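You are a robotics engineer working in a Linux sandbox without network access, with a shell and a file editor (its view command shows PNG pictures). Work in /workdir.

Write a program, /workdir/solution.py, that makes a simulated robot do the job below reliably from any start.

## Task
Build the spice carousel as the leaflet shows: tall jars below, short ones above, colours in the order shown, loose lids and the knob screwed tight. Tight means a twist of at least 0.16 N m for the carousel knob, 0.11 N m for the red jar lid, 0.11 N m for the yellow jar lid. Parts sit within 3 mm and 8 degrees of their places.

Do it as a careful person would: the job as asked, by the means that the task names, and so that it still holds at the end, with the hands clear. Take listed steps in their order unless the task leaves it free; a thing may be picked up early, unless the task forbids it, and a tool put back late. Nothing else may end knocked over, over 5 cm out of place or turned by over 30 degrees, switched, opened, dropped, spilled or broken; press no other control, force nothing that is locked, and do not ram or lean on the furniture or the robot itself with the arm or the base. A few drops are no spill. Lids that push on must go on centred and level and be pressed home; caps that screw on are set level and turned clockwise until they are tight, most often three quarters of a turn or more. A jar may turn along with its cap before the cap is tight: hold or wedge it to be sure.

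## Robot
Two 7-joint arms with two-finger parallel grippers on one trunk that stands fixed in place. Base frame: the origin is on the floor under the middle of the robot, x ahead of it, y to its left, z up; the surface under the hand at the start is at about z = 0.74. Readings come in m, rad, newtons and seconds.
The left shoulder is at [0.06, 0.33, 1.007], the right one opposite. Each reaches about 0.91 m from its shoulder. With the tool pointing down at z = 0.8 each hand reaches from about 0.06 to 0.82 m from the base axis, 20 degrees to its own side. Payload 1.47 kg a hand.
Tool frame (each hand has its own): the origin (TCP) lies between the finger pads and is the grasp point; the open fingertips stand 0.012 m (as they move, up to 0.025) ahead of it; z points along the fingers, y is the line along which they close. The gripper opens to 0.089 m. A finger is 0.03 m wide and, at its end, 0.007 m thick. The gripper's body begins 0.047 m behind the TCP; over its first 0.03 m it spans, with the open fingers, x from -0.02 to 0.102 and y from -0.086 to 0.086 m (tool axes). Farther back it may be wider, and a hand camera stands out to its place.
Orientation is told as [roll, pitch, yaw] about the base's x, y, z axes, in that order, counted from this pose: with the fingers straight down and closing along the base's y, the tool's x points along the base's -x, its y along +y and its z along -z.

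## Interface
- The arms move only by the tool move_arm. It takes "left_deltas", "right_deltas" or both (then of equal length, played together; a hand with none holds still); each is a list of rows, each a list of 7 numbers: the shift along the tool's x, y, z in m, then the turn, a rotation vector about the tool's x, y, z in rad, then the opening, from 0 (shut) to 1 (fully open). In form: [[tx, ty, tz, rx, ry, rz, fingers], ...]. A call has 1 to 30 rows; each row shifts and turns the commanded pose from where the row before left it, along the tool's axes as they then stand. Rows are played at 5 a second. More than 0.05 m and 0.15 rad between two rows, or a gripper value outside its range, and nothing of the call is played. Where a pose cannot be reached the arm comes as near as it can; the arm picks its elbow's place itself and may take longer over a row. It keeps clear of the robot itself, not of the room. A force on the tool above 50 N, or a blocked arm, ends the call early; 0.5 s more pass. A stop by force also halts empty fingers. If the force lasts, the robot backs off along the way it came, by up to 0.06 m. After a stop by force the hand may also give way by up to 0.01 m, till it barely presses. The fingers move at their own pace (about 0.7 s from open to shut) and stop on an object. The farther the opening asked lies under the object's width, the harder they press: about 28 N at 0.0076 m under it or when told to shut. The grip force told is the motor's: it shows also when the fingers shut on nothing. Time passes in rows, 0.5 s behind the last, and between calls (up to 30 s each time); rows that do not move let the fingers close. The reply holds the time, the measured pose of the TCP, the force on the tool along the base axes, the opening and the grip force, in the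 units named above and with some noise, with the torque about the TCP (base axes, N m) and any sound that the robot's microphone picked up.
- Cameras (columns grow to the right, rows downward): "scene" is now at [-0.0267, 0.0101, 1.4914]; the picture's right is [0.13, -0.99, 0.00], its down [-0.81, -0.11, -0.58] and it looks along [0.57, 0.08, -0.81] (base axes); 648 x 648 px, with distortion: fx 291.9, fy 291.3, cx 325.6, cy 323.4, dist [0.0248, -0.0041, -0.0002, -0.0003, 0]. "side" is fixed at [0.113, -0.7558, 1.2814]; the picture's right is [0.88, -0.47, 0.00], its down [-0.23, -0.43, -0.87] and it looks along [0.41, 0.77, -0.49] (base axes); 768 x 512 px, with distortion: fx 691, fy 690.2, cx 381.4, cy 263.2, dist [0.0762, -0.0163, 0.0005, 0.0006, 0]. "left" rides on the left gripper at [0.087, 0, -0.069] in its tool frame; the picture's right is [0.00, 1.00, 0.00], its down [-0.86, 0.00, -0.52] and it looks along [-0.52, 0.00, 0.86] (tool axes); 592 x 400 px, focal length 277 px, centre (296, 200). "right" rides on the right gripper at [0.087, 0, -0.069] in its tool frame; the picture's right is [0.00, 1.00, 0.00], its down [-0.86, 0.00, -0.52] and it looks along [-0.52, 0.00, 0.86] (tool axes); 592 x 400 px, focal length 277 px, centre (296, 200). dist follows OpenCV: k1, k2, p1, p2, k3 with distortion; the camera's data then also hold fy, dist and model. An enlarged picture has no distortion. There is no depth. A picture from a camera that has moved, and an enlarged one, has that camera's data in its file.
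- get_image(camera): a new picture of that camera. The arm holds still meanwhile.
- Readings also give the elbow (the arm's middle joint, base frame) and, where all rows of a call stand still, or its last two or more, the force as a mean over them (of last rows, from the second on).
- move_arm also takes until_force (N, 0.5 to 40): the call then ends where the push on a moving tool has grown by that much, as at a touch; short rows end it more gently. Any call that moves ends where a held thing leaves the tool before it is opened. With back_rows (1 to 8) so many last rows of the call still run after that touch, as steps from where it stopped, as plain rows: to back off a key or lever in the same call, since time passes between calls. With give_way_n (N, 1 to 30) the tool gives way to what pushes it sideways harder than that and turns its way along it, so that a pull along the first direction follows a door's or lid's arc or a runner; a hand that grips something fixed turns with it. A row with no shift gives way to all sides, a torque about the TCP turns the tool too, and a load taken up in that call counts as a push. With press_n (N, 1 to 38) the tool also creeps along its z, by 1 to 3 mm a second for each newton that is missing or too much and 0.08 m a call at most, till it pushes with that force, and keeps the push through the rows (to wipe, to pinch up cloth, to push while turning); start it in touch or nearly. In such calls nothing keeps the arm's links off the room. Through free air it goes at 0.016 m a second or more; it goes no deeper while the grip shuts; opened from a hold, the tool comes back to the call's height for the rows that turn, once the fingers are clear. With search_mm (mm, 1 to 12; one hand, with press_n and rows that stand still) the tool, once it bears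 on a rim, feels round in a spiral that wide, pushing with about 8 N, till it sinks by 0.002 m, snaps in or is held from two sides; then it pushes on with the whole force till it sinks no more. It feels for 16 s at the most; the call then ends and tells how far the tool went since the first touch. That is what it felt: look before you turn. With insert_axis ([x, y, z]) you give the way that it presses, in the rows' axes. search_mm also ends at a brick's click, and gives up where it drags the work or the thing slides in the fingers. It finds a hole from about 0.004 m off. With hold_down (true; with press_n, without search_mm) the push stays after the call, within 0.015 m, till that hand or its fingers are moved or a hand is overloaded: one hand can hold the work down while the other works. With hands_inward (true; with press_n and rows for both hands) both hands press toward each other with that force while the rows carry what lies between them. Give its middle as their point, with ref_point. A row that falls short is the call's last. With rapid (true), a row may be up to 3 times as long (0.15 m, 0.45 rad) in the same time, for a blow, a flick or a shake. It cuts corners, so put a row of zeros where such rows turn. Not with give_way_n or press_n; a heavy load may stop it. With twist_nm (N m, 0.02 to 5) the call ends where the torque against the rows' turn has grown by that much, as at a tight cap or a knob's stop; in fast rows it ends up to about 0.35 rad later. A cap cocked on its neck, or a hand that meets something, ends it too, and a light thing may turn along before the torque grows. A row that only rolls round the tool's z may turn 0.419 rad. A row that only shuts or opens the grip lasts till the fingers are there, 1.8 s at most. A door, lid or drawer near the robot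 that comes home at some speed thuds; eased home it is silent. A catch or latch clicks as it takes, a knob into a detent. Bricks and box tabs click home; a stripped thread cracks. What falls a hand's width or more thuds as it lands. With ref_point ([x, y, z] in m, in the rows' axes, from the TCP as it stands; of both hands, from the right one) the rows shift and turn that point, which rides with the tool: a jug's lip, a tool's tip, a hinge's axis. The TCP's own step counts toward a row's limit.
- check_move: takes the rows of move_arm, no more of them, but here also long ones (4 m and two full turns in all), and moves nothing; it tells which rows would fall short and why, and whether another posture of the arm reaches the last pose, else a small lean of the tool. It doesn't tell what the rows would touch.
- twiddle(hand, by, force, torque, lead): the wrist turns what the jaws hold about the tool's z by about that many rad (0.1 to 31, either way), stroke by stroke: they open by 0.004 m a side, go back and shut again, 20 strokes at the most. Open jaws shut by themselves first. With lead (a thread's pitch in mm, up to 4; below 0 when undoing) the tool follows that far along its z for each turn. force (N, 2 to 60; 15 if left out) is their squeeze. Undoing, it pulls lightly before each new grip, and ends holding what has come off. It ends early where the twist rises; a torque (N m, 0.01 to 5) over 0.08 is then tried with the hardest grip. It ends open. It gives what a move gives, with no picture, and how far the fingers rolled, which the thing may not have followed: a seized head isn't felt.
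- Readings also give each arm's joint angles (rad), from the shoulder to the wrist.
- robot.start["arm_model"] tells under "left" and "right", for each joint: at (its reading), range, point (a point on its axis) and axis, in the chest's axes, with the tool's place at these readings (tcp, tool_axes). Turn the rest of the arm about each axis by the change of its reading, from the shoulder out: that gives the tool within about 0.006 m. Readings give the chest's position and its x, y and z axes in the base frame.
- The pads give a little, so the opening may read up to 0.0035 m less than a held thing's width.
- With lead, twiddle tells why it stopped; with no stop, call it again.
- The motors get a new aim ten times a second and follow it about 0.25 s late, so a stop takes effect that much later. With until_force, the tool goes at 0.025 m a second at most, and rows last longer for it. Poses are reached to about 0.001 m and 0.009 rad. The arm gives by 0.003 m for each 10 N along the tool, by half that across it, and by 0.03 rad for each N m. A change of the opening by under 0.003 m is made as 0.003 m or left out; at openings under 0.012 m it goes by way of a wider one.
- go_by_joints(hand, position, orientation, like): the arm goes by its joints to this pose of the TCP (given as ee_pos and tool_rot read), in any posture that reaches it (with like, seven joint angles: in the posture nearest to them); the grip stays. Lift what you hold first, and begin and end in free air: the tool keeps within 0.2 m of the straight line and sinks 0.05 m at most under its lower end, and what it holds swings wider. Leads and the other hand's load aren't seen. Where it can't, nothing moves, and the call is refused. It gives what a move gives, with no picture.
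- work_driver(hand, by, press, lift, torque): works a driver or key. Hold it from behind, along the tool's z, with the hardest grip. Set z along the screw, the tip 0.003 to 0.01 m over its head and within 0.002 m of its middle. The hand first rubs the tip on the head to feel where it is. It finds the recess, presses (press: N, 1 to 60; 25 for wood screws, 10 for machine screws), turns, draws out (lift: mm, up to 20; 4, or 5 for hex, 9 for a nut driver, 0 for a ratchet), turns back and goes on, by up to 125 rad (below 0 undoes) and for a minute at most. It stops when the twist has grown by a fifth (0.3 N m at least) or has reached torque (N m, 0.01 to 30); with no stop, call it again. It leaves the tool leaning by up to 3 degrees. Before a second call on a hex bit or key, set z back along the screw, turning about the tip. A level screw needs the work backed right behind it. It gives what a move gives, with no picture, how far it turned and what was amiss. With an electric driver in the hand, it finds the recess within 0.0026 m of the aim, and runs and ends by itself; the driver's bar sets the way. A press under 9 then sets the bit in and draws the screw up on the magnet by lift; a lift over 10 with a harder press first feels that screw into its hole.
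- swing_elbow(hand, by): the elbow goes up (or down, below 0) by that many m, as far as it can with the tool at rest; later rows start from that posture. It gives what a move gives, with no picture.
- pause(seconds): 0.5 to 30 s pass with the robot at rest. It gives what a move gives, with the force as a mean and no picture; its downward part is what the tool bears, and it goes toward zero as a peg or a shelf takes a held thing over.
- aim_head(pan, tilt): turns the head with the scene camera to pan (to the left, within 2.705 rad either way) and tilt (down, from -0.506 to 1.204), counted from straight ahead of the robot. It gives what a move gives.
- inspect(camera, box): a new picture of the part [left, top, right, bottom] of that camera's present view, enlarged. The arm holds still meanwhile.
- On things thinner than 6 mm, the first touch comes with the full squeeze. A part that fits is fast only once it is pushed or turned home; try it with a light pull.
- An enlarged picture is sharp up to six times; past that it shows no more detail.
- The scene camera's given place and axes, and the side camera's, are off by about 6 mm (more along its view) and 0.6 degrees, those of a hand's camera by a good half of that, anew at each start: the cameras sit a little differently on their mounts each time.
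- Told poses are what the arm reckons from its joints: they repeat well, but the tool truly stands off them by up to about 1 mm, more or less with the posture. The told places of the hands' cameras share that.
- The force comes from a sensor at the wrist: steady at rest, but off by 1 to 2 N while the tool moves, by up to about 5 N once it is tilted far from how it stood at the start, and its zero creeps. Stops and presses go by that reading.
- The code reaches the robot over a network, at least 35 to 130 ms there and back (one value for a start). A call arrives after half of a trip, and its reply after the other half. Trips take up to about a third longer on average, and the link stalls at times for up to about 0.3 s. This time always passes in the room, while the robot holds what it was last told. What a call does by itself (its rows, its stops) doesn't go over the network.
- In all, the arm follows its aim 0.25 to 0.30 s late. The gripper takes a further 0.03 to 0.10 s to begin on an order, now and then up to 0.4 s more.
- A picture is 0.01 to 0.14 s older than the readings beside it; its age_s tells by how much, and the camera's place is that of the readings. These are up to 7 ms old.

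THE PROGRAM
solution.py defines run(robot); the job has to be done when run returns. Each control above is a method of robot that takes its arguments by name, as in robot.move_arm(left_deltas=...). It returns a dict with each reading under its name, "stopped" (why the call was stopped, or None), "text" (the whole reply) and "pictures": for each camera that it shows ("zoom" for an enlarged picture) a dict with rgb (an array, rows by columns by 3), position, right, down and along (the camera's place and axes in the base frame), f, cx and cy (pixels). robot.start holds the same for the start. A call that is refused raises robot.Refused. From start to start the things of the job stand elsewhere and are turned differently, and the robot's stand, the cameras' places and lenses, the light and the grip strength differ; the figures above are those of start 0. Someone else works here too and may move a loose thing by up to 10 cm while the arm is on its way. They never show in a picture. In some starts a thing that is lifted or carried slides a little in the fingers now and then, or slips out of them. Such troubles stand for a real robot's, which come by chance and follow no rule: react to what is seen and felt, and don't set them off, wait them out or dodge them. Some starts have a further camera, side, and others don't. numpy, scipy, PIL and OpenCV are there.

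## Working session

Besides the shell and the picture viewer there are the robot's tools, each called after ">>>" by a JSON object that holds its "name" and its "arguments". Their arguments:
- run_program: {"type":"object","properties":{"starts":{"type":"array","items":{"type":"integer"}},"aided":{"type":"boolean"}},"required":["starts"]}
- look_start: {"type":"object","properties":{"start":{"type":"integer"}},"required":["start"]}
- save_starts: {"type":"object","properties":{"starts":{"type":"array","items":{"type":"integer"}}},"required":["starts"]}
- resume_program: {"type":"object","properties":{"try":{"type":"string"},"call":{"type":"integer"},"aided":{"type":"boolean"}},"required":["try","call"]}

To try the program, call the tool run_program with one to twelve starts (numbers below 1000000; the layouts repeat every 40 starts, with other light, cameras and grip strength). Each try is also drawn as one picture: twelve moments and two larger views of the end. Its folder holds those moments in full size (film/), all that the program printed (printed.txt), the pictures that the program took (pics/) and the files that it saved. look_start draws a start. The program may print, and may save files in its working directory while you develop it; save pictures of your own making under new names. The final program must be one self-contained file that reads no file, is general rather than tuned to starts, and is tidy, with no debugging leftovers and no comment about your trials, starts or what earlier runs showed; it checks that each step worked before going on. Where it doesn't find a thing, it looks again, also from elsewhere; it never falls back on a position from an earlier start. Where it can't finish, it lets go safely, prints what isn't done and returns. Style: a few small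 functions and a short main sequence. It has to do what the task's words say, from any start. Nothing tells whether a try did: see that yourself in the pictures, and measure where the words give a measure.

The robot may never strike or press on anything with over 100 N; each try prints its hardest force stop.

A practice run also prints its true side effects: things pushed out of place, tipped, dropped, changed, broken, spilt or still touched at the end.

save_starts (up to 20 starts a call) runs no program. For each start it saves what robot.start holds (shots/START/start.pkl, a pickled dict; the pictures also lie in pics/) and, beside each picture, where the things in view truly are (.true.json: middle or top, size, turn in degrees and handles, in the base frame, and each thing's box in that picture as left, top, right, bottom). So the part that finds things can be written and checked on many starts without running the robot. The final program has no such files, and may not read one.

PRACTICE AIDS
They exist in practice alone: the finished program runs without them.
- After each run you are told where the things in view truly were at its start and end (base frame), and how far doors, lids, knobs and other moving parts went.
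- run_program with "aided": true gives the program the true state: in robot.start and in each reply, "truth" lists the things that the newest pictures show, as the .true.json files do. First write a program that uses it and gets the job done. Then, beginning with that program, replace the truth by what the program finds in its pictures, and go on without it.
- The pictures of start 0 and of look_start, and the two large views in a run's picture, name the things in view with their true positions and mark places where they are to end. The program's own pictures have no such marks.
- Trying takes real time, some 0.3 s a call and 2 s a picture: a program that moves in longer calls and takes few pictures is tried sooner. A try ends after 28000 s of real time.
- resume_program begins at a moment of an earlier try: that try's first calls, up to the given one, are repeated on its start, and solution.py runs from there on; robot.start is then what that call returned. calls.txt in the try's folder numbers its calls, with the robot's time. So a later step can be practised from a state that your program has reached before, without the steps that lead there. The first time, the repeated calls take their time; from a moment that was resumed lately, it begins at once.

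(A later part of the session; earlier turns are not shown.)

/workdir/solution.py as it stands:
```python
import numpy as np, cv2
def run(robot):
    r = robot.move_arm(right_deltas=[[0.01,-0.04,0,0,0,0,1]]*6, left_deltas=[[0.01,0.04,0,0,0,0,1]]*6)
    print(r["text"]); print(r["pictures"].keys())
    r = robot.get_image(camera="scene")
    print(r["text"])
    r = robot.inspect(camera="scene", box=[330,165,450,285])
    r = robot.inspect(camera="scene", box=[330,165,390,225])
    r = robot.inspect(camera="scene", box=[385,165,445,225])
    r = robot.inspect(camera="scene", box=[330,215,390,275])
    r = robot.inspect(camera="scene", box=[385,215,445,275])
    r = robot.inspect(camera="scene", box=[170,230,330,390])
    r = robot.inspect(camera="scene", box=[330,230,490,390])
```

>>> {"name": "run_program", "arguments": {"starts": [0]}}

```text
start 0: the program ran to its end; ended at 3 s after 9 calls; force stops 0; side effects: none; picture: runs/004_start0/film.png
truly, at the start (base frame, m): carousel foot middle [0.624, 0.089, 0.831], turned -89.0 degrees; glide ring middle [0.493, 0.097, 0.75], turned -4.0 degrees; spacer sleeve middle [0.489, -0.17, 0.781], turned -43.0 degrees; carousel tray middle [0.725, 0.326, 0.761], turned 62.0 degrees; paprika jar middle [0.449, 0.333, 0.787], turned 84.0 degrees; cumin jar middle [0.566, 0.226, 0.787], turned -80.0 degrees; oregano jar middle [0.576, 0.486, 0.788], turned -152.0 degrees; salt jar middle [0.429, 0.483, 0.788], turned -24.0 degrees; pepper jar middle [0.374, 0.3, 0.788], turned -123.0 degrees; garlic jar middle [0.362, 0.399, 0.788], turned -132.0 degrees; carousel tray middle [0.637, -0.126, 0.761], turned -89.0 degrees; chili jar middle [0.579, -0.289, 0.772], turned -140.0 degrees; turmeric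 jar middle [0.387, -0.243, 0.773], turned -52.0 degrees; coriander jar middle [0.495, -0.033, 0.773], turned -116.0 degrees; thyme jar middle [0.488, -0.268, 0.773], turned -148.0 degrees; cloves jar middle [0.417, -0.154, 0.773], turned 133.0 degrees
truly, at the end (base frame, m): carousel foot middle [0.624, 0.089, 0.831], turned -89.0 degrees; glide ring middle [0.493, 0.097, 0.75], turned -4.0 degrees; spacer sleeve middle [0.489, -0.17, 0.781], turned -43.0 degrees; carousel tray middle [0.725, 0.326, 0.761], turned 62.0 degrees; paprika jar middle [0.449, 0.333, 0.787], turned 84.0 degrees; cumin jar middle [0.566, 0.226, 0.787], turned -80.0 degrees; oregano jar middle [0.576, 0.486, 0.788], turned -152.0 degrees; salt jar middle [0.429, 0.483, 0.788], turned -24.0 degrees; pepper jar middle [0.374, 0.3, 0.788], turned -123.0 degrees; garlic jar middle [0.362, 0.399, 0.788], turned -132.0 degrees; carousel tray middle [0.637, -0.126, 0.761], turned -89.0 degrees; chili jar middle [0.579, -0.289, 0.772], turned -140.0 degrees; turmeric jar middle [0.387, -0.243, 0.773], turned -52.0 degrees; coriander jar middle [0.495, -0.033, 0.773], turned -116.0 degrees; thyme jar middle [0.488, -0.268, 0.773], turned -148.0 degrees; cloves jar middle [0.417, -0.154, 0.773], turned 133.0 degrees
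clock: 2.6
left_ee_pos: [0.3708, 0.4077, 1.0453]
left_tool_rot: [0.0, 0.0, 0.0]
left_ft_force: [0.1, -0.1, 0.0]
left_torque: [0.01, 0.03, 0.0]
left_opening: 0.0888
left_grasp_force: 0.1
left_joint angles: [0.63, -0.721, -0.63, 2.295, -0.401, 1.471, -2.971]
left_elbow: [-0.052, 0.45, 1.255]
right_ee_pos: [0.3828, -0.375, 1.0351]
right_tool_rot: [0.002, 0.002, 0.0]
right_ft_force: [0.0, 0.0, 0.0]
right_torque: [0.0, 0.0, 0.0]
right_opening: 0.0888
right_grasp_force: 0.1
right_joint angles: [0.686, -0.677, -0.618, 2.313, -0.374, 1.419, -2.904]
right_elbow: [-0.0371, -0.4488, 1.2621]
left joints allow a turn about the tool's z of: [1.047, -6.283]
right joints allow a turn about the tool's z of: [6.283, -1.222]
chest position: [-0.0, -0.0001, 1.007]
chest axes: [[1.0, 0.0, 0.0], [0.0, 1.0, 0.0], [0.0, 0.0, 1.0]]
head pan, tilt: [0.133, 0.953]
dict_keys([])
taken
```

```bash
cd /workdir; python3 - <<'EOF'
import cv2, numpy as np
d='runs/003_start0/pics/'
ims=[cv2.imread(d+f'00{i}_zoom.png') for i in (2,3,4,5)]
cv2.imwrite('dev/a.png',np.vstack([np.hstack(ims[:2]),np.hstack(ims[2:])]))
d='runs/004_start0/pics/'
import os; print(os.listdir(d))
EOF
```

```text
['007_zoom.json', '004_zoom.png', '008_zoom.png', '000_scene.png', '003_zoom.json', '005_zoom.png', '000_left.json', '000_left.png', '002_scene.png', '000_scene.json', '007_zoom.png', '008_zoom.json', '009_zoom.png', '000_right.png', '006_zoom.json', '006_zoom.png', '004_zoom.json', '002_scene.json', '000_side.json', '003_zoom.png', '009_zoom.json', '005_zoom.json', '000_right.json', '000_side.png']
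```

View /workdir/dev/a.png

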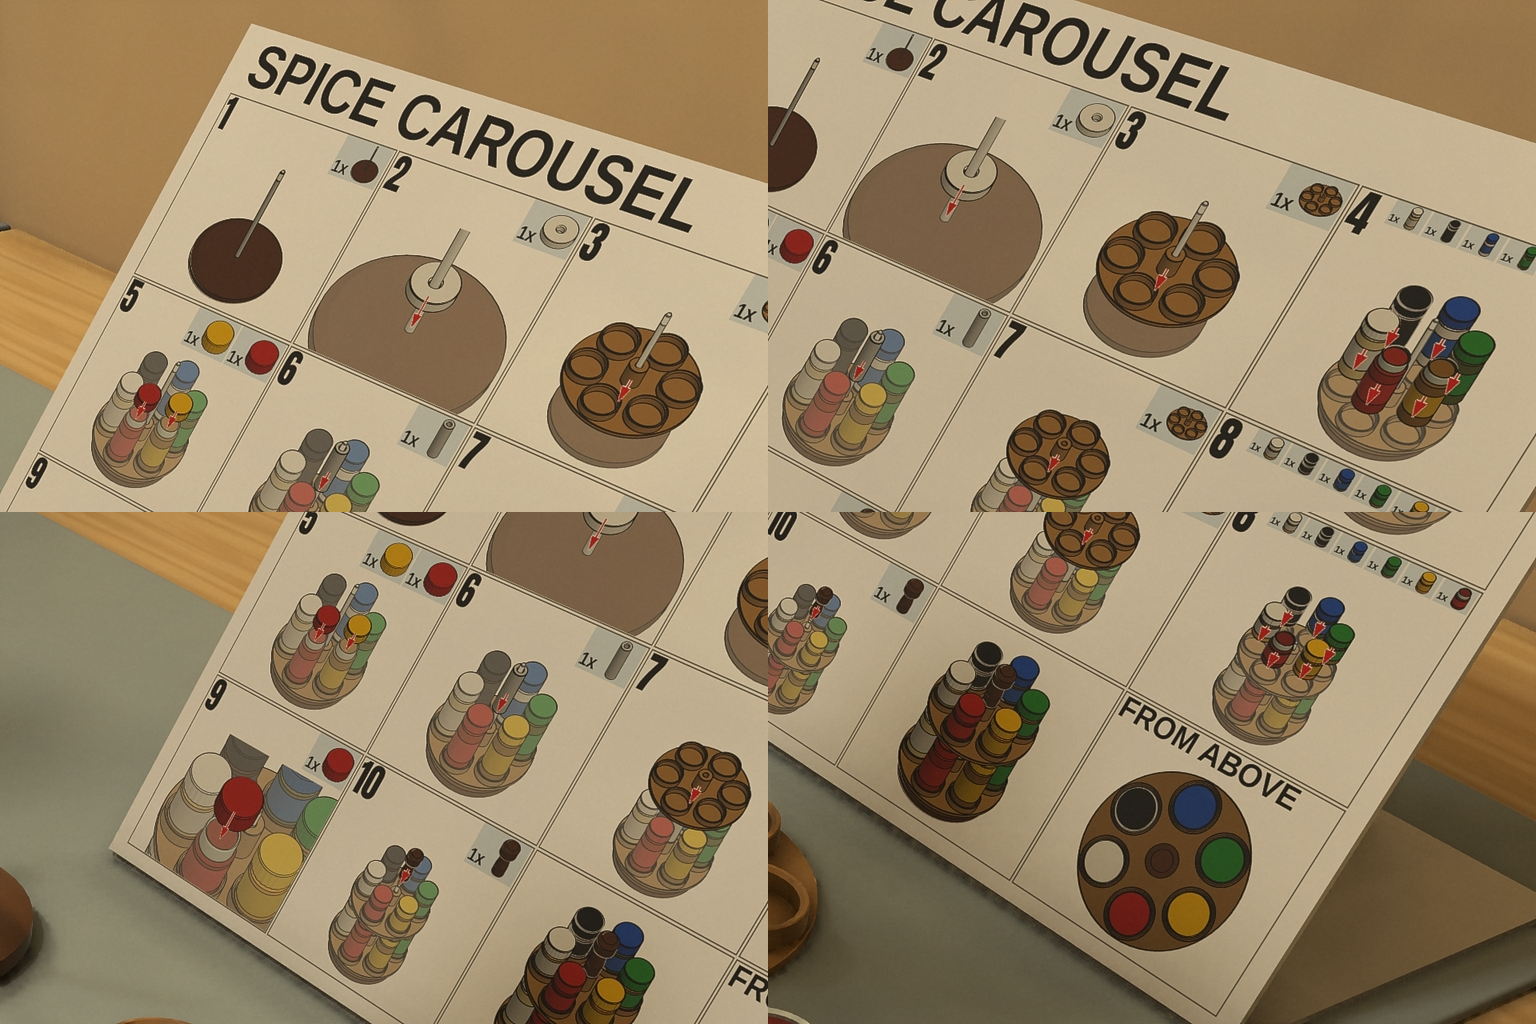

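View /workdir/runs/004_start0/film.png

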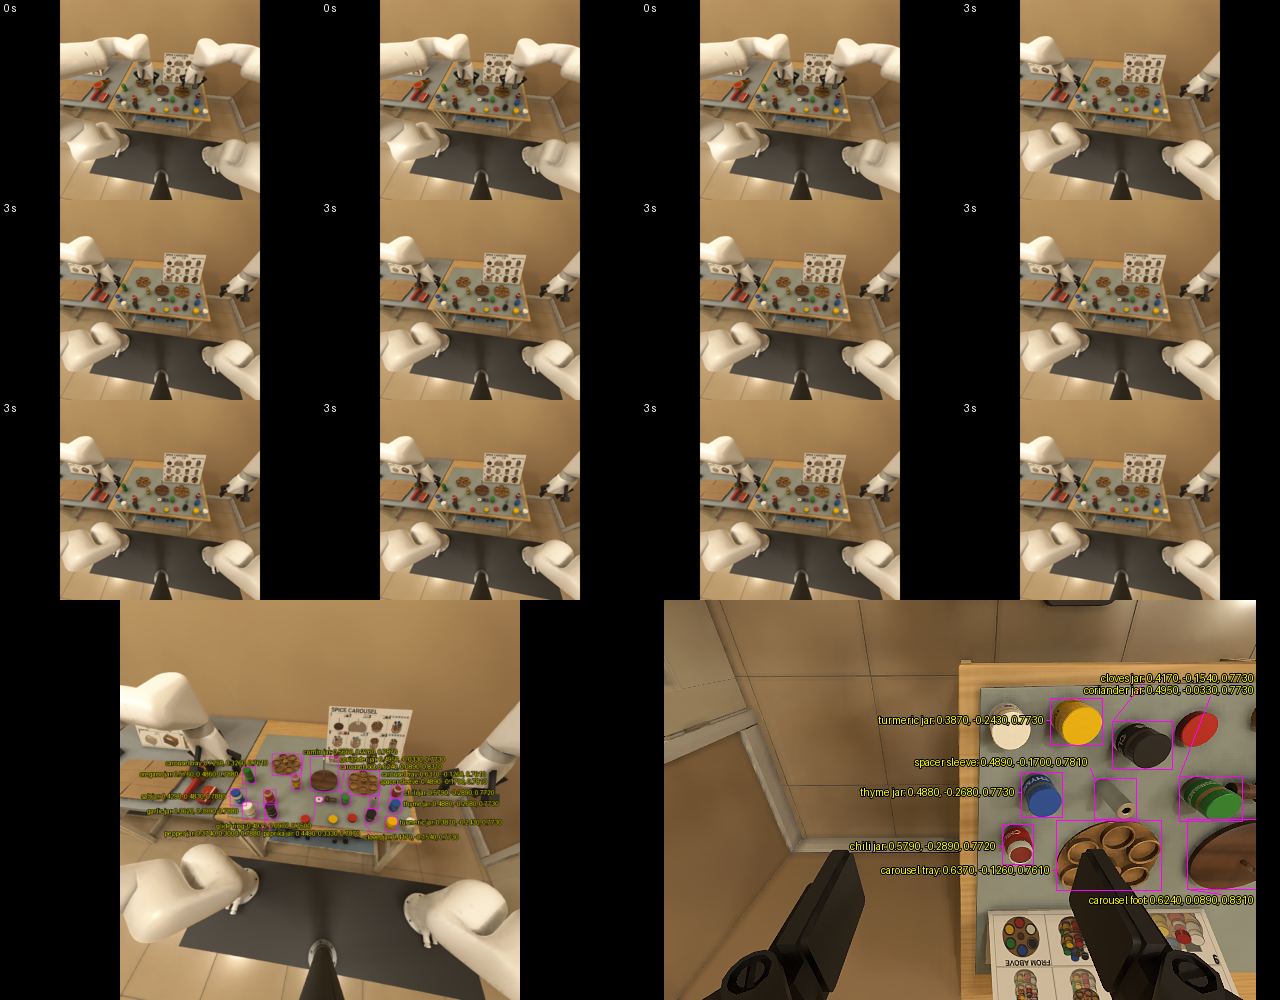

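```bash
cd /workdir; python3 - <<'EOF'
import json, glob, pickle, numpy as np, collections
names=collections.defaultdict(list)
for s in range(40):
    th={}
    for f in glob.glob(f'shots/{s}/pics/*.true.json'):
        for t in json.load(open(f))['things']:
            th[(t['name'],tuple(t['centre']))]=t
    st=pickle.load(open(f'shots/{s}/start.pkl','rb'))
    foot=[t for t in th.values() if t['name']=='carousel foot'][0]
    trays=[(t['centre'][:2],t['yaw']) for t in th.values() if t['name']=='carousel tray']
    print(s,'side' in st['pictures'],foot['centre'],foot['yaw'],foot['foot_top_z'],trays,len(th),[ (t['name'],t['tilt']) for t in th.values() if t['tilt']>0], st['chest position'], st['left_ee_pos'],st['right_ee_pos'], st['pictures']['scene']['f'])
    for t in th.values(): names[t['name']].append(t['centre']+t['size'])
for n,v in names.items():
    v=np.array(v); print(n,len(v),v.min(0),v.max(0))
EOF
```

```text
0 True [0.624, 0.089, 0.831] -89.0 [0.746, 0.917] [([0.725, 0.326], 62.0), ([0.637, -0.126], -89.0)] 16 [] [-0.0, -0.0001, 1.007] [0.4309, 0.1681, 1.0457] [0.4427, -0.1354, 1.0352] 291.9
1 True [0.707, -0.098, 0.831] -87.0 [0.746, 0.917] [([0.704, 0.117], -87.0), ([0.757, -0.33], 92.0)] 16 [] [0.0, -0.0, 1.0072] [0.4508, 0.1064, 1.0443] [0.3942, -0.2427, 1.099] 243.4
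2 True [0.674, -0.055, 0.831] -89.0 [0.746, 0.917] [([0.746, 0.172], 39.0), ([0.686, -0.27], -89.0)] 16 [] [-0.0001, -0.0, 1.0071] [0.3898, 0.0356, 1.0987] [0.3932, -0.2438, 1.0526] 288.8
3 True [0.61, 0.053, 0.831] -90.0 [0.746, 0.917] [([0.636, 0.355], -16.0), ([0.618, -0.176], -84.0)] 16 [('garlic jar', 61), ('thyme jar', 12)] [-0.0001, -0.0, 1.0071] [0.4178, 0.1993, 1.0586] [0.4357, -0.1562, 1.0159] 303.1
4 True [0.746, -0.034, 0.831] -28.0 [0.746, 0.917] [([0.78, 0.264], -8.0), ([0.731, -0.246], -91.0)] 16 [('chili jar', 15)] [-0.0, -0.0001, 1.0068] [0.4392, 0.1461, 1.0052] [0.4092, -0.2143, 1.0853] 239.6
5 True [0.734, 0.042, 0.831] -91.0 [0.746, 0.917] [([0.749, 0.256], -91.0), ([0.739, -0.174], -91.0)] 16 [] [0.0001, -0.0, 1.007] [0.4384, 0.1482, 0.9914] [0.4183, -0.1975, 1.0745] 319.9
6 True [0.682, -0.098, 0.831] -93.0 [0.746, 0.917] [([0.802, 0.104], -56.0), ([0.68, -0.313], -93.0)] 16 [] [-0.0001, 0.0002, 1.007] [0.4572, 0.0741, 1.0448] [0.3805, -0.263, 1.0957] 272.3
7 True [0.686, 0.056, 0.831] -92.0 [0.746, 0.917] [([0.72, 0.38], 83.0), ([0.689, -0.159], -92.0)] 16 [] [-0.0, -0.0, 1.0069] [0.4197, 0.1955, 1.0744] [0.4087, -0.2171, 1.0541] 294.8
8 True [0.654, -0.012, 0.831] -90.0 [0.746, 0.917] [([0.665, 0.203], -90.0), ([0.662, -0.227], -90.0)] 16 [] [0.0, 0.0, 1.0069] [0.3665, 0.1374, 1.0799] [0.414, -0.2672, 1.0991] 313.7
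9 True [0.762, -0.021, 0.831] -65.0 [0.746, 0.917] [([0.747, 0.18], -89.0), ([0.752, -0.25], -89.0)] 16 [] [0.0, -0.0, 1.007] [0.4453, 0.1247, 1.0461] [0.3744, -0.2722, 1.0701] 249.8
10 True [0.749, -0.012, 0.831] -91.0 [0.746, 0.917] [([0.857, 0.2], -149.0), ([0.756, -0.227], -91.0)] 16 [] [-0.0001, 0.0001, 1.0071] [0.3825, 0.0844, 1.0567] [0.3796, -0.2643, 1.0845] 264.6
11 True [0.73, 0.074, 0.831] -90.0 [0.746, 0.917] [([0.763, 0.329], -153.0), ([0.741, -0.141], -90.0)] 16 [] [0.0001, 0.0002, 1.0069] [0.4347, 0.1587, 1.0621] [0.4255, -0.1818, 1.0143] 272.5
12 True [0.694, 0.128, 0.831] -90.0 [0.746, 0.917] [([0.777, 0.338], -166.0), ([0.703, -0.087], -90.0)] 16 [] [0.0001, -0.0001, 1.0069] [0.4068, 0.2208, 1.0652] [0.3704, -0.1266, 1.0881] 306.0
13 True [0.772, -0.043, 0.831] -91.0 [0.746, 0.917] [([0.866, 0.188], -8.0), ([0.778, -0.258], -91.0)] 16 [('oregano jar', 59)] [0.0001, 0.0002, 1.007] [0.382, 0.0853, 1.0785] [0.3986, -0.2349, 1.0509] 329.8
14 True [0.802, 0.099, 0.831] -157.0 [0.746, 0.917] [([0.858, 0.345], -114.0), ([0.788, -0.116], 98.0)] 16 [('thyme jar', 10)] [0.0, 0.0001, 1.0069] [0.4371, 0.1534, 1.0343] [0.3866, -0.2548, 1.0554] 309.2
15 True [0.738, 0.05, 0.831] -88.0 [0.746, 0.917] [([0.755, 0.273], 13.0), ([0.757, -0.164], -88.0)] 16 [] [-0.0, 0.0, 1.0068] [0.4547, 0.2137, 1.0737] [0.3732, -0.1184, 1.0902] 279.5
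16 True [0.635, -0.051, 0.831] -91.0 [0.746, 0.917] [([0.716, 0.192], 179.0), ([0.64, -0.266], -91.0)] 16 [('turmeric jar', 17)] [-0.0, -0.0, 1.0072] [0.4471, 0.1173, 1.0101] [0.4138, -0.3374, 1.0362] 253.7
17 True [0.691, 0.047, 0.831] -91.0 [0.746, 0.917] [([0.704, 0.262], -91.0), ([0.698, -0.168], -91.0)] 16 [('chili jar', 16)] [-0.0001, 0.0001, 1.007] [0.442, 0.2235, 1.0693] [0.3842, -0.0783, 1.0815] 295.0
18 True [0.747, -0.045, 0.831] -90.0 [0.746, 0.917] [([0.771, 0.196], -7.0), ([0.783, -0.293], -91.0)] 16 [('thyme jar', 10)] [0.0001, -0.0, 1.007] [0.4376, 0.1505, 0.9884] [0.3478, -0.1795, 1.0986] 307.2
19 True [0.745, 0.011, 0.831] -87.0 [0.746, 0.917] [([0.752, 0.297], 11.0), ([0.765, -0.203], -87.0)] 16 [] [0.0001, 0.0001, 1.0069] [0.4293, 0.1737, 1.0781] [0.4059, -0.2216, 1.0649] 304.4
20 True [0.665, 0.047, 0.831] -90.0 [0.746, 0.917] [([0.68, 0.314], 84.0), ([0.677, -0.168], -90.0)] 16 [('thyme jar', 11)] [0.0, 0.0, 1.007] [0.4306, 0.1704, 1.0519] [0.4037, -0.2246, 1.0809] 242.8
21 True [0.64, 0.007, 0.831] -92.0 [0.746, 0.917] [([0.657, 0.222], -92.0), ([0.643, -0.208], -92.0)] 16 [] [0.0001, -0.0001, 1.0068] [0.389, 0.045, 1.0715] [0.377, -0.2675, 1.0726] 323.1
22 True [0.643, -0.02, 0.831] -5.0 [0.746, 0.917] [([0.658, 0.186], 20.0), ([0.657, -0.263], -87.0)] 16 [] [-0.0001, 0.0001, 1.007] [0.4445, 0.1279, 1.0553] [0.5908, -0.3097, 1.0139] 304.4
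23 True [0.801, 0.057, 0.831] 153.0 [0.746, 0.917] [([0.807, 0.274], -93.0), ([0.779, -0.264], -103.0)] 16 [] [-0.0, 0.0002, 1.007] [0.4258, 0.1813, 1.0342] [0.4278, -0.1777, 1.0796] 259.8
24 True [0.735, 0.112, 0.831] -90.0 [0.746, 0.917] [([0.746, 0.315], -177.0), ([0.759, -0.22], -171.0)] 16 [('pepper jar', 90)] [0.0001, 0.0, 1.0069] [0.4943, 0.242, 0.9952] [0.3795, -0.0961, 1.0739] 255.0
25 True [0.696, -0.076, 0.831] -92.0 [0.746, 0.917] [([0.711, 0.139], -92.0), ([0.7, -0.291], -92.0)] 16 [] [0.0001, 0.0001, 1.007] [0.4544, 0.0897, 0.9921] [0.4388, -0.3667, 1.055] 296.4
26 True [0.747, -0.101, 0.831] -90.0 [0.746, 0.917] [([0.806, 0.131], 157.0), ([0.755, -0.316], -90.0)] 16 [] [-0.0001, -0.0002, 1.0071] [0.4626, 0.0153, 0.9969] [0.4134, -0.4895, 1.0427] 275.7
27 True [0.784, -0.018, 0.831] -70.0 [0.746, 0.917] [([0.831, 0.274], 98.0), ([0.777, -0.221], -89.0)] 16 [] [0.0, -0.0001, 1.0072] [0.372, 0.1225, 1.0965] [0.4503, -0.195, 1.0787] 303.6
28 True [0.774, -0.008, 0.831] -90.0 [0.746, 0.917] [([0.855, 0.205], 130.0), ([0.785, -0.222], -90.0)] 16 [] [0.0002, 0.0, 1.0069] [0.4327, 0.1648, 1.0127] [0.4248, -0.1848, 1.008] 297.3
29 True [0.693, -0.004, 0.831] -90.0 [0.746, 0.917] [([0.785, 0.219], -56.0), ([0.702, -0.219], -90.0)] 16 [('oregano jar', 90), ('thyme jar', 15)] [-0.0001, -0.0001, 1.007] [0.3863, 0.0634, 1.0955] [0.4827, -0.3377, 1.0235] 306.7
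30 True [0.735, 0.087, 0.831] -54.0 [0.746, 0.917] [([0.767, 0.382], 50.0), ([0.736, -0.13], -89.0)] 16 [] [0.0001, 0.0, 1.0069] [0.403, 0.2267, 1.0634] [0.429, -0.1736, 1.0581] 273.0
31 True [0.671, 0.001, 0.831] -91.0 [0.746, 0.917] [([0.745, 0.199], -5.0), ([0.679, -0.214], -91.0)] 16 [('pepper jar', 90)] [-0.0001, -0.0001, 1.007] [0.442, 0.1373, 1.0466] [0.4337, -0.1625, 1.0581] 241.6
32 True [0.691, -0.043, 0.831] -87.0 [0.746, 0.917] [([0.69, 0.173], -87.0), ([0.719, -0.275], 91.0)] 16 [] [0.0, 0.0, 1.0071] [0.4571, 0.0706, 1.0122] [0.4287, -0.2759, 1.0912] 270.2
33 True [0.63, 0.041, 0.831] -91.0 [0.746, 0.917] [([0.678, 0.281], 18.0), ([0.636, -0.174], -91.0)] 16 [('pepper jar', 90)] [0.0002, 0.0001, 1.0069] [0.4251, 0.1824, 1.008] [0.4388, -0.1475, 0.992] 247.4
34 True [0.774, 0.093, 0.831] -89.0 [0.746, 0.917] [([0.845, 0.316], -159.0), ([0.786, -0.122], -89.0)] 16 [('paprika jar', 90)] [-0.0001, 0.0001, 1.0069] [0.5462, 0.2619, 1.0005] [0.4423, -0.1389, 1.0547] 332.9
35 True [0.739, -0.054, 0.831] 75.0 [0.746, 0.917] [([0.751, 0.202], -114.0), ([0.754, -0.314], -87.0)] 16 [] [-0.0002, -0.0001, 1.007] [0.4628, 0.0063, 1.0232] [0.4742, -0.4118, 1.0706] 322.6
36 True [0.71, 0.003, 0.831] -90.0 [0.746, 0.917] [([0.759, 0.202], 165.0), ([0.72, -0.212], -90.0)] 16 [('oregano jar', 56)] [-0.0001, 0.0001, 1.0071] [0.3737, 0.117, 1.0714] [0.4121, -0.2104, 1.0814] 250.0
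37 True [0.697, -0.041, 0.831] -92.0 [0.746, 0.917] [([0.715, 0.21], 89.0), ([0.698, -0.256], -92.0)] 16 [] [0.0001, 0.0001, 1.007] [0.4493, 0.1086, 1.0529] [0.4086, -0.318, 1.0292] 263.8
38 True [0.665, -0.027, 0.831] -89.0 [0.746, 0.917] [([0.7, 0.297], -158.0), ([0.679, -0.242], -89.0)] 16 [] [0.0, -0.0001, 1.007] [0.454, 0.0891, 1.0057] [0.3718, -0.2764, 1.0785] 301.2
39 True [0.72, 0.085, 0.831] -89.0 [0.746, 0.917] [([0.767, 0.344], 43.0), ([0.734, -0.13], -89.0)] 16 [] [0.0001, -0.0001, 1.0069] [0.4079, 0.2177, 1.088] [0.4464, -0.123, 1.0396] 295.4
carousel foot 40 [ 0.61  -0.101  0.831  0.15   0.15   0.171] [0.802 0.128 0.831 0.15  0.15  0.171]
glide ring 40 [ 0.437 -0.126  0.75   0.04   0.04   0.008] [0.831 0.373 0.75  0.04  0.04  0.008]
spacer sleeve 40 [ 0.375 -0.352  0.781  0.023  0.023  0.07 ] [0.829 0.238 0.781 0.023 0.023 0.07 ]
carousel tray 80 [ 0.618 -0.33   0.761  0.17   0.17   0.03 ] [0.866 0.382 0.761 0.17  0.17  0.03 ]
paprika jar 40 [0.449 0.042 0.761 0.042 0.042 0.082] [0.704 0.588 0.787 0.042 0.042 0.082]
cumin jar 40 [ 0.426 -0.107  0.787  0.042  0.042  0.082] [0.733 0.486 0.787 0.042 0.042 0.082]
oregano jar 40 [0.368 0.042 0.761 0.043 0.043 0.084] [0.766 0.525 0.788 0.043 0.043 0.084]
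salt jar 40 [0.395 0.196 0.782 0.043 0.043 0.084] [0.739 0.527 0.788 0.043 0.043 0.084]
pepper jar 40 [ 0.361 -0.235  0.761  0.043  0.043  0.084] [0.748 0.619 0.788 0.043 0.043 0.084]
garlic jar 40 [0.362 0.091 0.778 0.043 0.043 0.084] [0.773 0.541 0.788 0.043 0.043 0.084]
chili jar 40 [ 0.48  -0.477  0.77   0.042  0.042  0.052] [ 0.739 -0.014  0.772  0.042  0.042  0.052]
turmeric jar 40 [ 0.377 -0.494  0.772  0.043  0.043  0.054] [ 0.683 -0.104  0.773  0.043  0.043  0.054]
coriander jar 40 [ 0.402 -0.422  0.773  0.043  0.043  0.054] [0.702 0.186 0.773 0.043 0.043 0.054]
thyme jar 40 [ 0.437 -0.504  0.77   0.043  0.043  0.054] [ 0.697 -0.234  0.773  0.043  0.043  0.054]
cloves jar 40 [ 0.378 -0.476  0.773  0.043  0.043  0.054] [0.71  0.089 0.773 0.043 0.043 0.054]
```

```bash
cd /workdir; python3 - <<'EOF'
import json, glob, pickle, numpy as np, collections, cv2
ims=[]
for s in range(40):
    done=set()
    for cam in ['side','left','right','scene']:
        for t in json.load(open(f'shots/{s}/pics/000_{cam}.true.json'))['things']:
            if t['tilt']>0:
                if t['name'] not in done: print(s,t); done.add(t['name'])
                if 'box' in t and cam in('side','left','right','scene'):
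                    im=cv2.imread(f'shots/{s}/pics/000_{cam}.png')
                    b=t['box']; c=((b[0]+b[2])//2,(b[1]+b[3])//2); h=60 if cam!='scene' else 35
                    im=cv2.copyMakeBorder(im,100,100,100,100,0)
                    cr=cv2.resize(im[c[1]+100-h:c[1]+100+h,c[0]+100-h:c[0]+100+h],(200,200),interpolation=cv2.INTER_CUBIC)
                    cv2.putText(cr,f"{s} {t['name'][:4]} {t['tilt']} {cam}",(2,14),0,0.5,(0,255,0),1)
                    ims.append(cr)
while len(ims)%8: ims.append(ims[0]*0)
cv2.imwrite('dev/a.png',np.vstack([np.hstack(ims[i:i+8]) for i in range(0,len(ims),8)]))
EOF
```

```text
3 {'name': 'garlic jar', 'centre': [0.432, 0.541, 0.778], 'size': [0.043, 0.043, 0.084], 'yaw': 63.0, 'tilt': 61, 'foot_top_z': [0.735, 0.82], 'box': [301, 153, 321, 190]}
3 {'name': 'thyme jar', 'centre': [0.488, -0.4, 0.771], 'size': [0.043, 0.043, 0.054], 'yaw': -121.0, 'tilt': 12, 'foot_top_z': [0.738, 0.803], 'box': [470, 424, 518, 488]}
4 {'name': 'chili jar', 'centre': [0.611, -0.477, 0.77], 'size': [0.042, 0.042, 0.052], 'yaw': -166.0, 'tilt': 15, 'foot_top_z': [0.738, 0.802], 'box': [577, 407, 630, 472]}
13 {'name': 'oregano jar', 'centre': [0.581, 0.446, 0.779], 'size': [0.043, 0.043, 0.084], 'yaw': 37.0, 'tilt': 59, 'foot_top_z': [0.731, 0.827], 'box': [230, 193, 257, 217]}
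14 {'name': 'thyme jar', 'centre': [0.664, -0.393, 0.77], 'size': [0.043, 0.043, 0.054], 'yaw': 96.0, 'tilt': 10, 'foot_top_z': [0.739, 0.801], 'box': [480, 237, 499, 261]}
16 {'name': 'turmeric jar', 'centre': [0.45, -0.494, 0.772], 'size': [0.043, 0.043, 0.054], 'yaw': 180.0, 'tilt': 17, 'foot_top_z': [0.739, 0.804], 'box': [430, 429, 478, 491]}
17 {'name': 'chili jar', 'centre': [0.585, -0.399, 0.77], 'size': [0.042, 0.042, 0.052], 'yaw': 0.0, 'tilt': 16, 'foot_top_z': [0.74, 0.801], 'box': [501, 386, 536, 430]}
18 {'name': 'thyme jar', 'centre': [0.616, -0.502, 0.77], 'size': [0.043, 0.043, 0.054], 'yaw': -47.0, 'tilt': 10, 'foot_top_z': [0.738, 0.802], 'box': [407, 421, 456, 493]}
20 {'name': 'thyme jar', 'centre': [0.535, -0.409, 0.77], 'size': [0.043, 0.043, 0.054], 'yaw': 85.0, 'tilt': 11, 'foot_top_z': [0.739, 0.802], 'box': [490, 408, 546, 484]}
24 {'name': 'pepper jar', 'centre': [0.644, 0.619, 0.761], 'size': [0.043, 0.043, 0.084], 'yaw': 176.0, 'tilt': 90, 'foot_top_z': [0.735, 0.786], 'box': [179, 205, 216, 233]}
29 {'name': 'oregano jar', 'centre': [0.567, 0.501, 0.761], 'size': [0.043, 0.043, 0.084], 'yaw': 164.0, 'tilt': 90, 'foot_top_z': [0.732, 0.791], 'box': [130, 210, 151, 238]}
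29 {'name': 'thyme jar', 'centre': [0.508, -0.451, 0.771], 'size': [0.043, 0.043, 0.054], 'yaw': 36.0, 'tilt': 15, 'foot_top_z': [0.737, 0.806], 'box': [548, 418, 609, 488]}
31 {'name': 'pepper jar', 'centre': [0.577, 0.513, 0.761], 'size': [0.043, 0.043, 0.084], 'yaw': -6.0, 'tilt': 90, 'foot_top_z': [0.735, 0.786], 'box': [306, 189, 325, 214]}
33 {'name': 'pepper jar', 'centre': [0.533, 0.54, 0.761], 'size': [0.043, 0.043, 0.084], 'yaw': 175.0, 'tilt': 90, 'foot_top_z': [0.738, 0.785], 'box': [139, 178, 163, 210]}
34 {'name': 'paprika jar', 'centre': [0.61, 0.588, 0.761], 'size': [0.042, 0.042, 0.082], 'yaw': 7.0, 'tilt': 90, 'foot_top_z': [0.731, 0.79], 'box': [206, 209, 228, 233]}
36 {'name': 'oregano jar', 'centre': [0.555, 0.501, 0.78], 'size': [0.043, 0.043, 0.084], 'yaw': -74.0, 'tilt': 56, 'foot_top_z': [0.735, 0.824], 'box': [211, 190, 239, 231]}
```

View /workdir/dev/a.png

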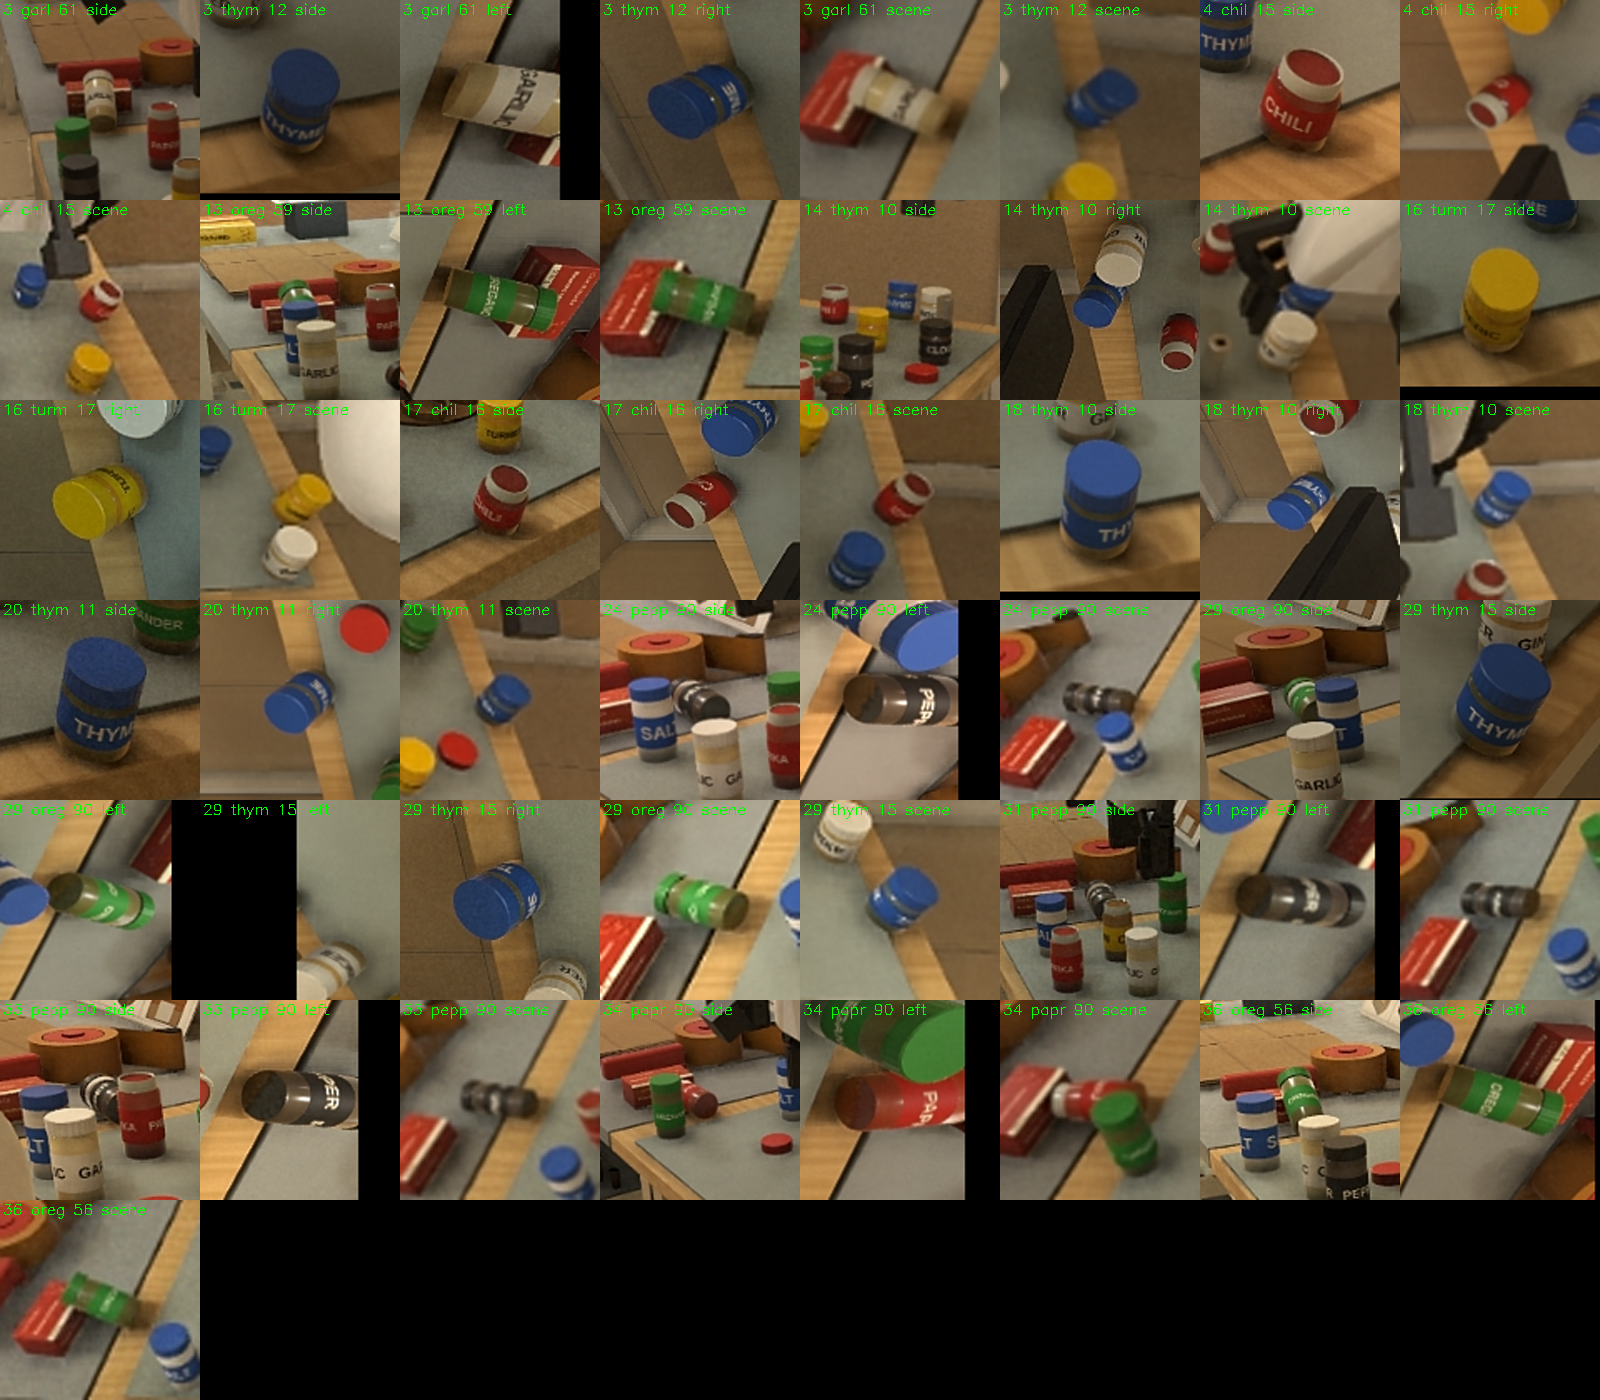

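```bash
cd /workdir; cat > dev/base.py <<'EOF'
import numpy as np, cv2, pickle, time
from scipy.spatial.transform import Rotation as Rot
R0 = np.diag([-1., 1., -1.])
def rot(v): return Rot.from_rotvec(v).as_matrix()
def tool(yaw, tilt=0.):
    """fingers lean forward (towards heading yaw) by tilt, camera on the low side"""
    return rot([0,0,yaw]) @ rot([0,-tilt,0]) @ R0
class Arm:
    def __init__(s, bot, name):
        s.bot, s.name = bot, name
        s.grip = min(1., bot.last[name+'_opening']/0.0888)
    @property
    def p(s): return np.array(s.bot.last[s.name+'_ee_pos'])
    @property
    def R(s): return Rot.from_euler('xyz', s.bot.last[s.name+'_tool_rot']).as_matrix() @ R0
    @property
    def F(s): return np.array(s.bot.last[s.name+'_ft_force'])
    @property
    def T(s): return np.array(s.bot.last[s.name+'_torque'])
    @property
    def gap(s): return s.bot.last[s.name+'_opening']
    def rows(s, p, R, step=0.04, turn=0.14, p0=None, R0_=None):
        p0 = s.p if p0 is None else p0; Ra = s.R if R0_ is None else R0_
        w = Rot.from_matrix(Ra.T @ R).as_rotvec()
        n = max(1, int(np.ceil(max(np.linalg.norm(p-p0)/step, np.linalg.norm(w)/turn))))
        return [list(map(float,[*((Ra @ rot(w*i/n)).T @ (p-p0)/n), *(w/n), s.grip])) for i in range(n)]
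    def play(s, rows, **kw):
        for i in range(0, len(rows), 30):
            r = s.bot.call('move_arm', **{s.name+'_deltas': rows[i:i+30]}, **kw)
            if r['stopped']: break
        return r
    def go(s, p=None, R=None, step=0.04, turn=0.14, **kw):
        p = s.p if p is None else np.array(p, float); R = s.R if R is None else R
        return s.play(s.rows(p, R, step, turn), **kw)
    def open(s, w):
        s.grip = float(np.clip(w/0.0888,0,1))
        return s.play([[0,0,0,0,0,0,s.grip]])
    def show(s, tag=''):
        r=s.bot.last
        print(tag, s.name, 'p',s.p, 'rot',r[s.name+'_tool_rot'], 'F',s.F, 'T',s.T, 'gap',s.gap, 'gf', r[s.name+'_grasp_force'], 'stop:', r.get('stopped'), extra(r))
def extra(r):
    return [l for l in r['text'].split('\n') if not l.startswith(('clock','left_','right_','chest','head pan','left joints','right joints'))]
class Bot:
    def __init__(s, robot):
        s.robot = robot; s.last = dict(robot.start); s.shots=[]
        s.left, s.right = Arm(s,'left'), Arm(s,'right')
    def call(s, name, **kw):
        r = getattr(s.robot, name)(**kw); s.last.update(r); return r
    def look(s, cam, box=None):
        r = s.robot.get_image(camera=cam) if box is None else s.robot.inspect(camera=cam, box=[int(v) for v in box])
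        pic = r['pictures']['zoom' if box is not None else cam]
        s.truth = r.get('truth')
        s.shots.append(dict(pic, cam=cam, box=box, state={k:v for k,v in s.last.items() if k not in('pictures','arm_model','text','truth')}, truth=s.truth))
        return pic
def project(pic, P):
    d = np.asarray(P) - pic['position']
    z = d @ pic['along']
    return np.stack([pic['cx'] + pic['f']*(d @ pic['right'])/z, pic['cy'] + pic['f']*(d @ pic['down'])/z], -1)
EOF
cat > dev/e1.py <<'EOF'
def run(robot):
    b=Bot(robot); A=b.right
    side=robot.start['pictures']['side']
    c=side['position']+side['along']*0.55-side['down']*0.08
    # tool z along the picture's down; view along tool y, then along tool x
    Rx=np.column_stack([side['along']*-1, np.cross(side['down'],-side['along']), side['down']])
    Ry=np.column_stack([-side['right'], np.cross(side['down'],-side['right']), side['down']])
    c=side['position']+side['along']*0.60+side['down']*0.02
    print(c)
    A.go(c,Ry); A.show()
    u=project(side,c)
    b.look('side',[u[0]-300,0,u[0]+200,333])
    b.look('side',[u[0]-150,u[1]-130,u[0]+100,u[1]+37])
    A.go(c,Rx); A.show()
    b.look('side',[u[0]-250,0,u[0]+250,333])
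    for w in (0.0888,0.05,0.043,0.023,0.0):
        A.open(w); A.show()
        b.look('side',[u[0]-125,u[1]-130,u[0]+125,u[1]+37])
    b.look('right')
    pickle.dump(b.shots,open('shots_e1.pkl','wb'))
EOF
cat dev/base.py dev/e1.py > solution.py
```

```text
(no output)
```

>>> {"name": "run_program", "arguments": {"starts": [0]}}

```text
start 0: the program ran to its end; ended at 10 s after 16 calls; force stops 0; side effects: none; picture: runs/005_start0/film.png
truly, at the start (base frame, m): carousel foot middle [0.624, 0.089, 0.831], turned -89.0 degrees; glide ring middle [0.493, 0.097, 0.75], turned -4.0 degrees; spacer sleeve middle [0.489, -0.17, 0.781], turned -43.0 degrees; carousel tray middle [0.725, 0.326, 0.761], turned 62.0 degrees; paprika jar middle [0.449, 0.333, 0.787], turned 84.0 degrees; cumin jar middle [0.566, 0.226, 0.787], turned -80.0 degrees; oregano jar middle [0.576, 0.486, 0.788], turned -152.0 degrees; salt jar middle [0.429, 0.483, 0.788], turned -24.0 degrees; pepper jar middle [0.374, 0.3, 0.788], turned -123.0 degrees; garlic jar middle [0.362, 0.399, 0.788], turned -132.0 degrees; carousel tray middle [0.637, -0.126, 0.761], turned -89.0 degrees; chili jar middle [0.579, -0.289, 0.772], turned -140.0 degrees; turmeric jar middle [0.387, -0.243, 0.773], turned -52.0 degrees; coriander jar middle [0.495, -0.033, 0.773], turned -116.0 degrees; thyme jar middle [0.488, -0.268, 0.773], turned -148.0 degrees; cloves jar middle [0.417, -0.154, 0.773], turned 133.0 degrees
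truly, at the end (base frame, m): carousel foot middle [0.624, 0.089, 0.831], turned -89.0 degrees; glide ring middle [0.493, 0.097, 0.75], turned -4.0 degrees; spacer sleeve middle [0.489, -0.17, 0.781], turned -43.0 degrees; carousel tray middle [0.725, 0.326, 0.761], turned 62.0 degrees; paprika jar middle [0.449, 0.333, 0.787], turned 84.0 degrees; cumin jar middle [0.566, 0.226, 0.787], turned -80.0 degrees; oregano jar middle [0.576, 0.486, 0.788], turned -152.0 degrees; salt jar middle [0.429, 0.483, 0.788], turned -24.0 degrees; pepper jar middle [0.374, 0.3, 0.788], turned -123.0 degrees; garlic jar middle [0.362, 0.399, 0.788], turned -132.0 degrees; carousel tray middle [0.637, -0.126, 0.761], turned -89.0 degrees; chili jar middle [0.579, -0.289, 0.772], turned -140.0 degrees; turmeric jar middle [0.387, -0.243, 0.773], turned -52.0 degrees; coriander jar middle [0.495, -0.033, 0.773], turned -116.0 degrees; thyme jar middle [0.488, -0.268, 0.773], turned -148.0 degrees; cloves jar middle [0.417, -0.154, 0.773], turned 133.0 degrees
[ 0.35319  -0.30297   0.968846]
 right p [ 0.3534 -0.303   0.9689] rot [-0.513, -0.003, -0.49] F [ 0.3 -0.2  0. ] T [ 0.03  0.03 -0.03] gap 0.0888 gf 0.0 stop: None []
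 right p [ 0.3537 -0.3026  0.9682] rot [0.011, 0.511, 1.091] F [0.1 0.  0.1] T [ 0.   -0.01 -0.01] gap 0.0888 gf 0.1 stop: None []
 right p [ 0.3532 -0.3026  0.9687] rot [0.007, 0.515, 1.087] F [ 0.  -0.2  0.2] T [ 0.04 -0.02 -0.01] gap 0.0888 gf 0.0 stop: None []
 right p [ 0.3532 -0.3026  0.9687] rot [0.007, 0.515, 1.087] F [0.1 0.  0.1] T [ 0.02 -0.02 -0.01] gap 0.0501 gf 0.1 stop: None []
 right p [ 0.3532 -0.3026  0.9687] rot [0.007, 0.515, 1.087] F [0. 0. 0.] T [ 0.01 -0.02 -0.01] gap 0.0428 gf 0.0 stop: None []
 right p [ 0.3532 -0.3026  0.9687] rot [0.007, 0.515, 1.087] F [ 0.2 -0.2  0.2] T [ 0.04  0.   -0.02] gap 0.0227 gf 0.0 stop: None []
 right p [ 0.3532 -0.3026  0.9687] rot [0.007, 0.515, 1.087] F [ 0.1 -0.1  0.1] T [ 0.03 -0.02 -0.02] gap 0.0 gf 23.1 stop: None []
```

```bash
cd /workdir; ls runs/005_start0 . ; python3 - <<'EOF'
import cv2, numpy as np, pickle, glob, sys
sys.path.insert(0,'dev')
from base import *
f=glob.glob('runs/005_start0/**/shots_e1.pkl',recursive=True)[0]
S=pickle.load(open(f,'rb'))
ims=[]
for i in (0,1,2,3,5,7):
    s=S[i]; im=s['rgb'][...,::-1].copy()
    p=np.array(s['state']['right_ee_pos']); R=Rot.from_euler('xyz',s['state']['right_tool_rot']).as_matrix()@R0
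    ax=0 if i<2 else 1
    for k in range(-15,16,1 if i not in (0,2) else 2):
        if i in(0,2): k=k-1
        for l in range(-26,5,1 if i not in (0,2) else 2):
            u=project(s,p+R[:,ax]*k*0.01+R[:,2]*l*0.01)
            cv2.circle(im,tuple(np.round(u).astype(int)),3 if k==0 and l==0 else 1,(0,0,255) if k==0 or l==0 else (0,255,0),-1)
    ims.append(im)
cv2.imwrite('dev/a.png',np.vstack([np.hstack(ims[i:i+2]) for i in (0,2,4)]))
EOF
```

```text
.:
dev
pics
runs
shots
solution.py
start0

runs/005_start0:
calls.txt
film
film.png
pics
printed.txt
shots_e1.pkl
solution.py
```

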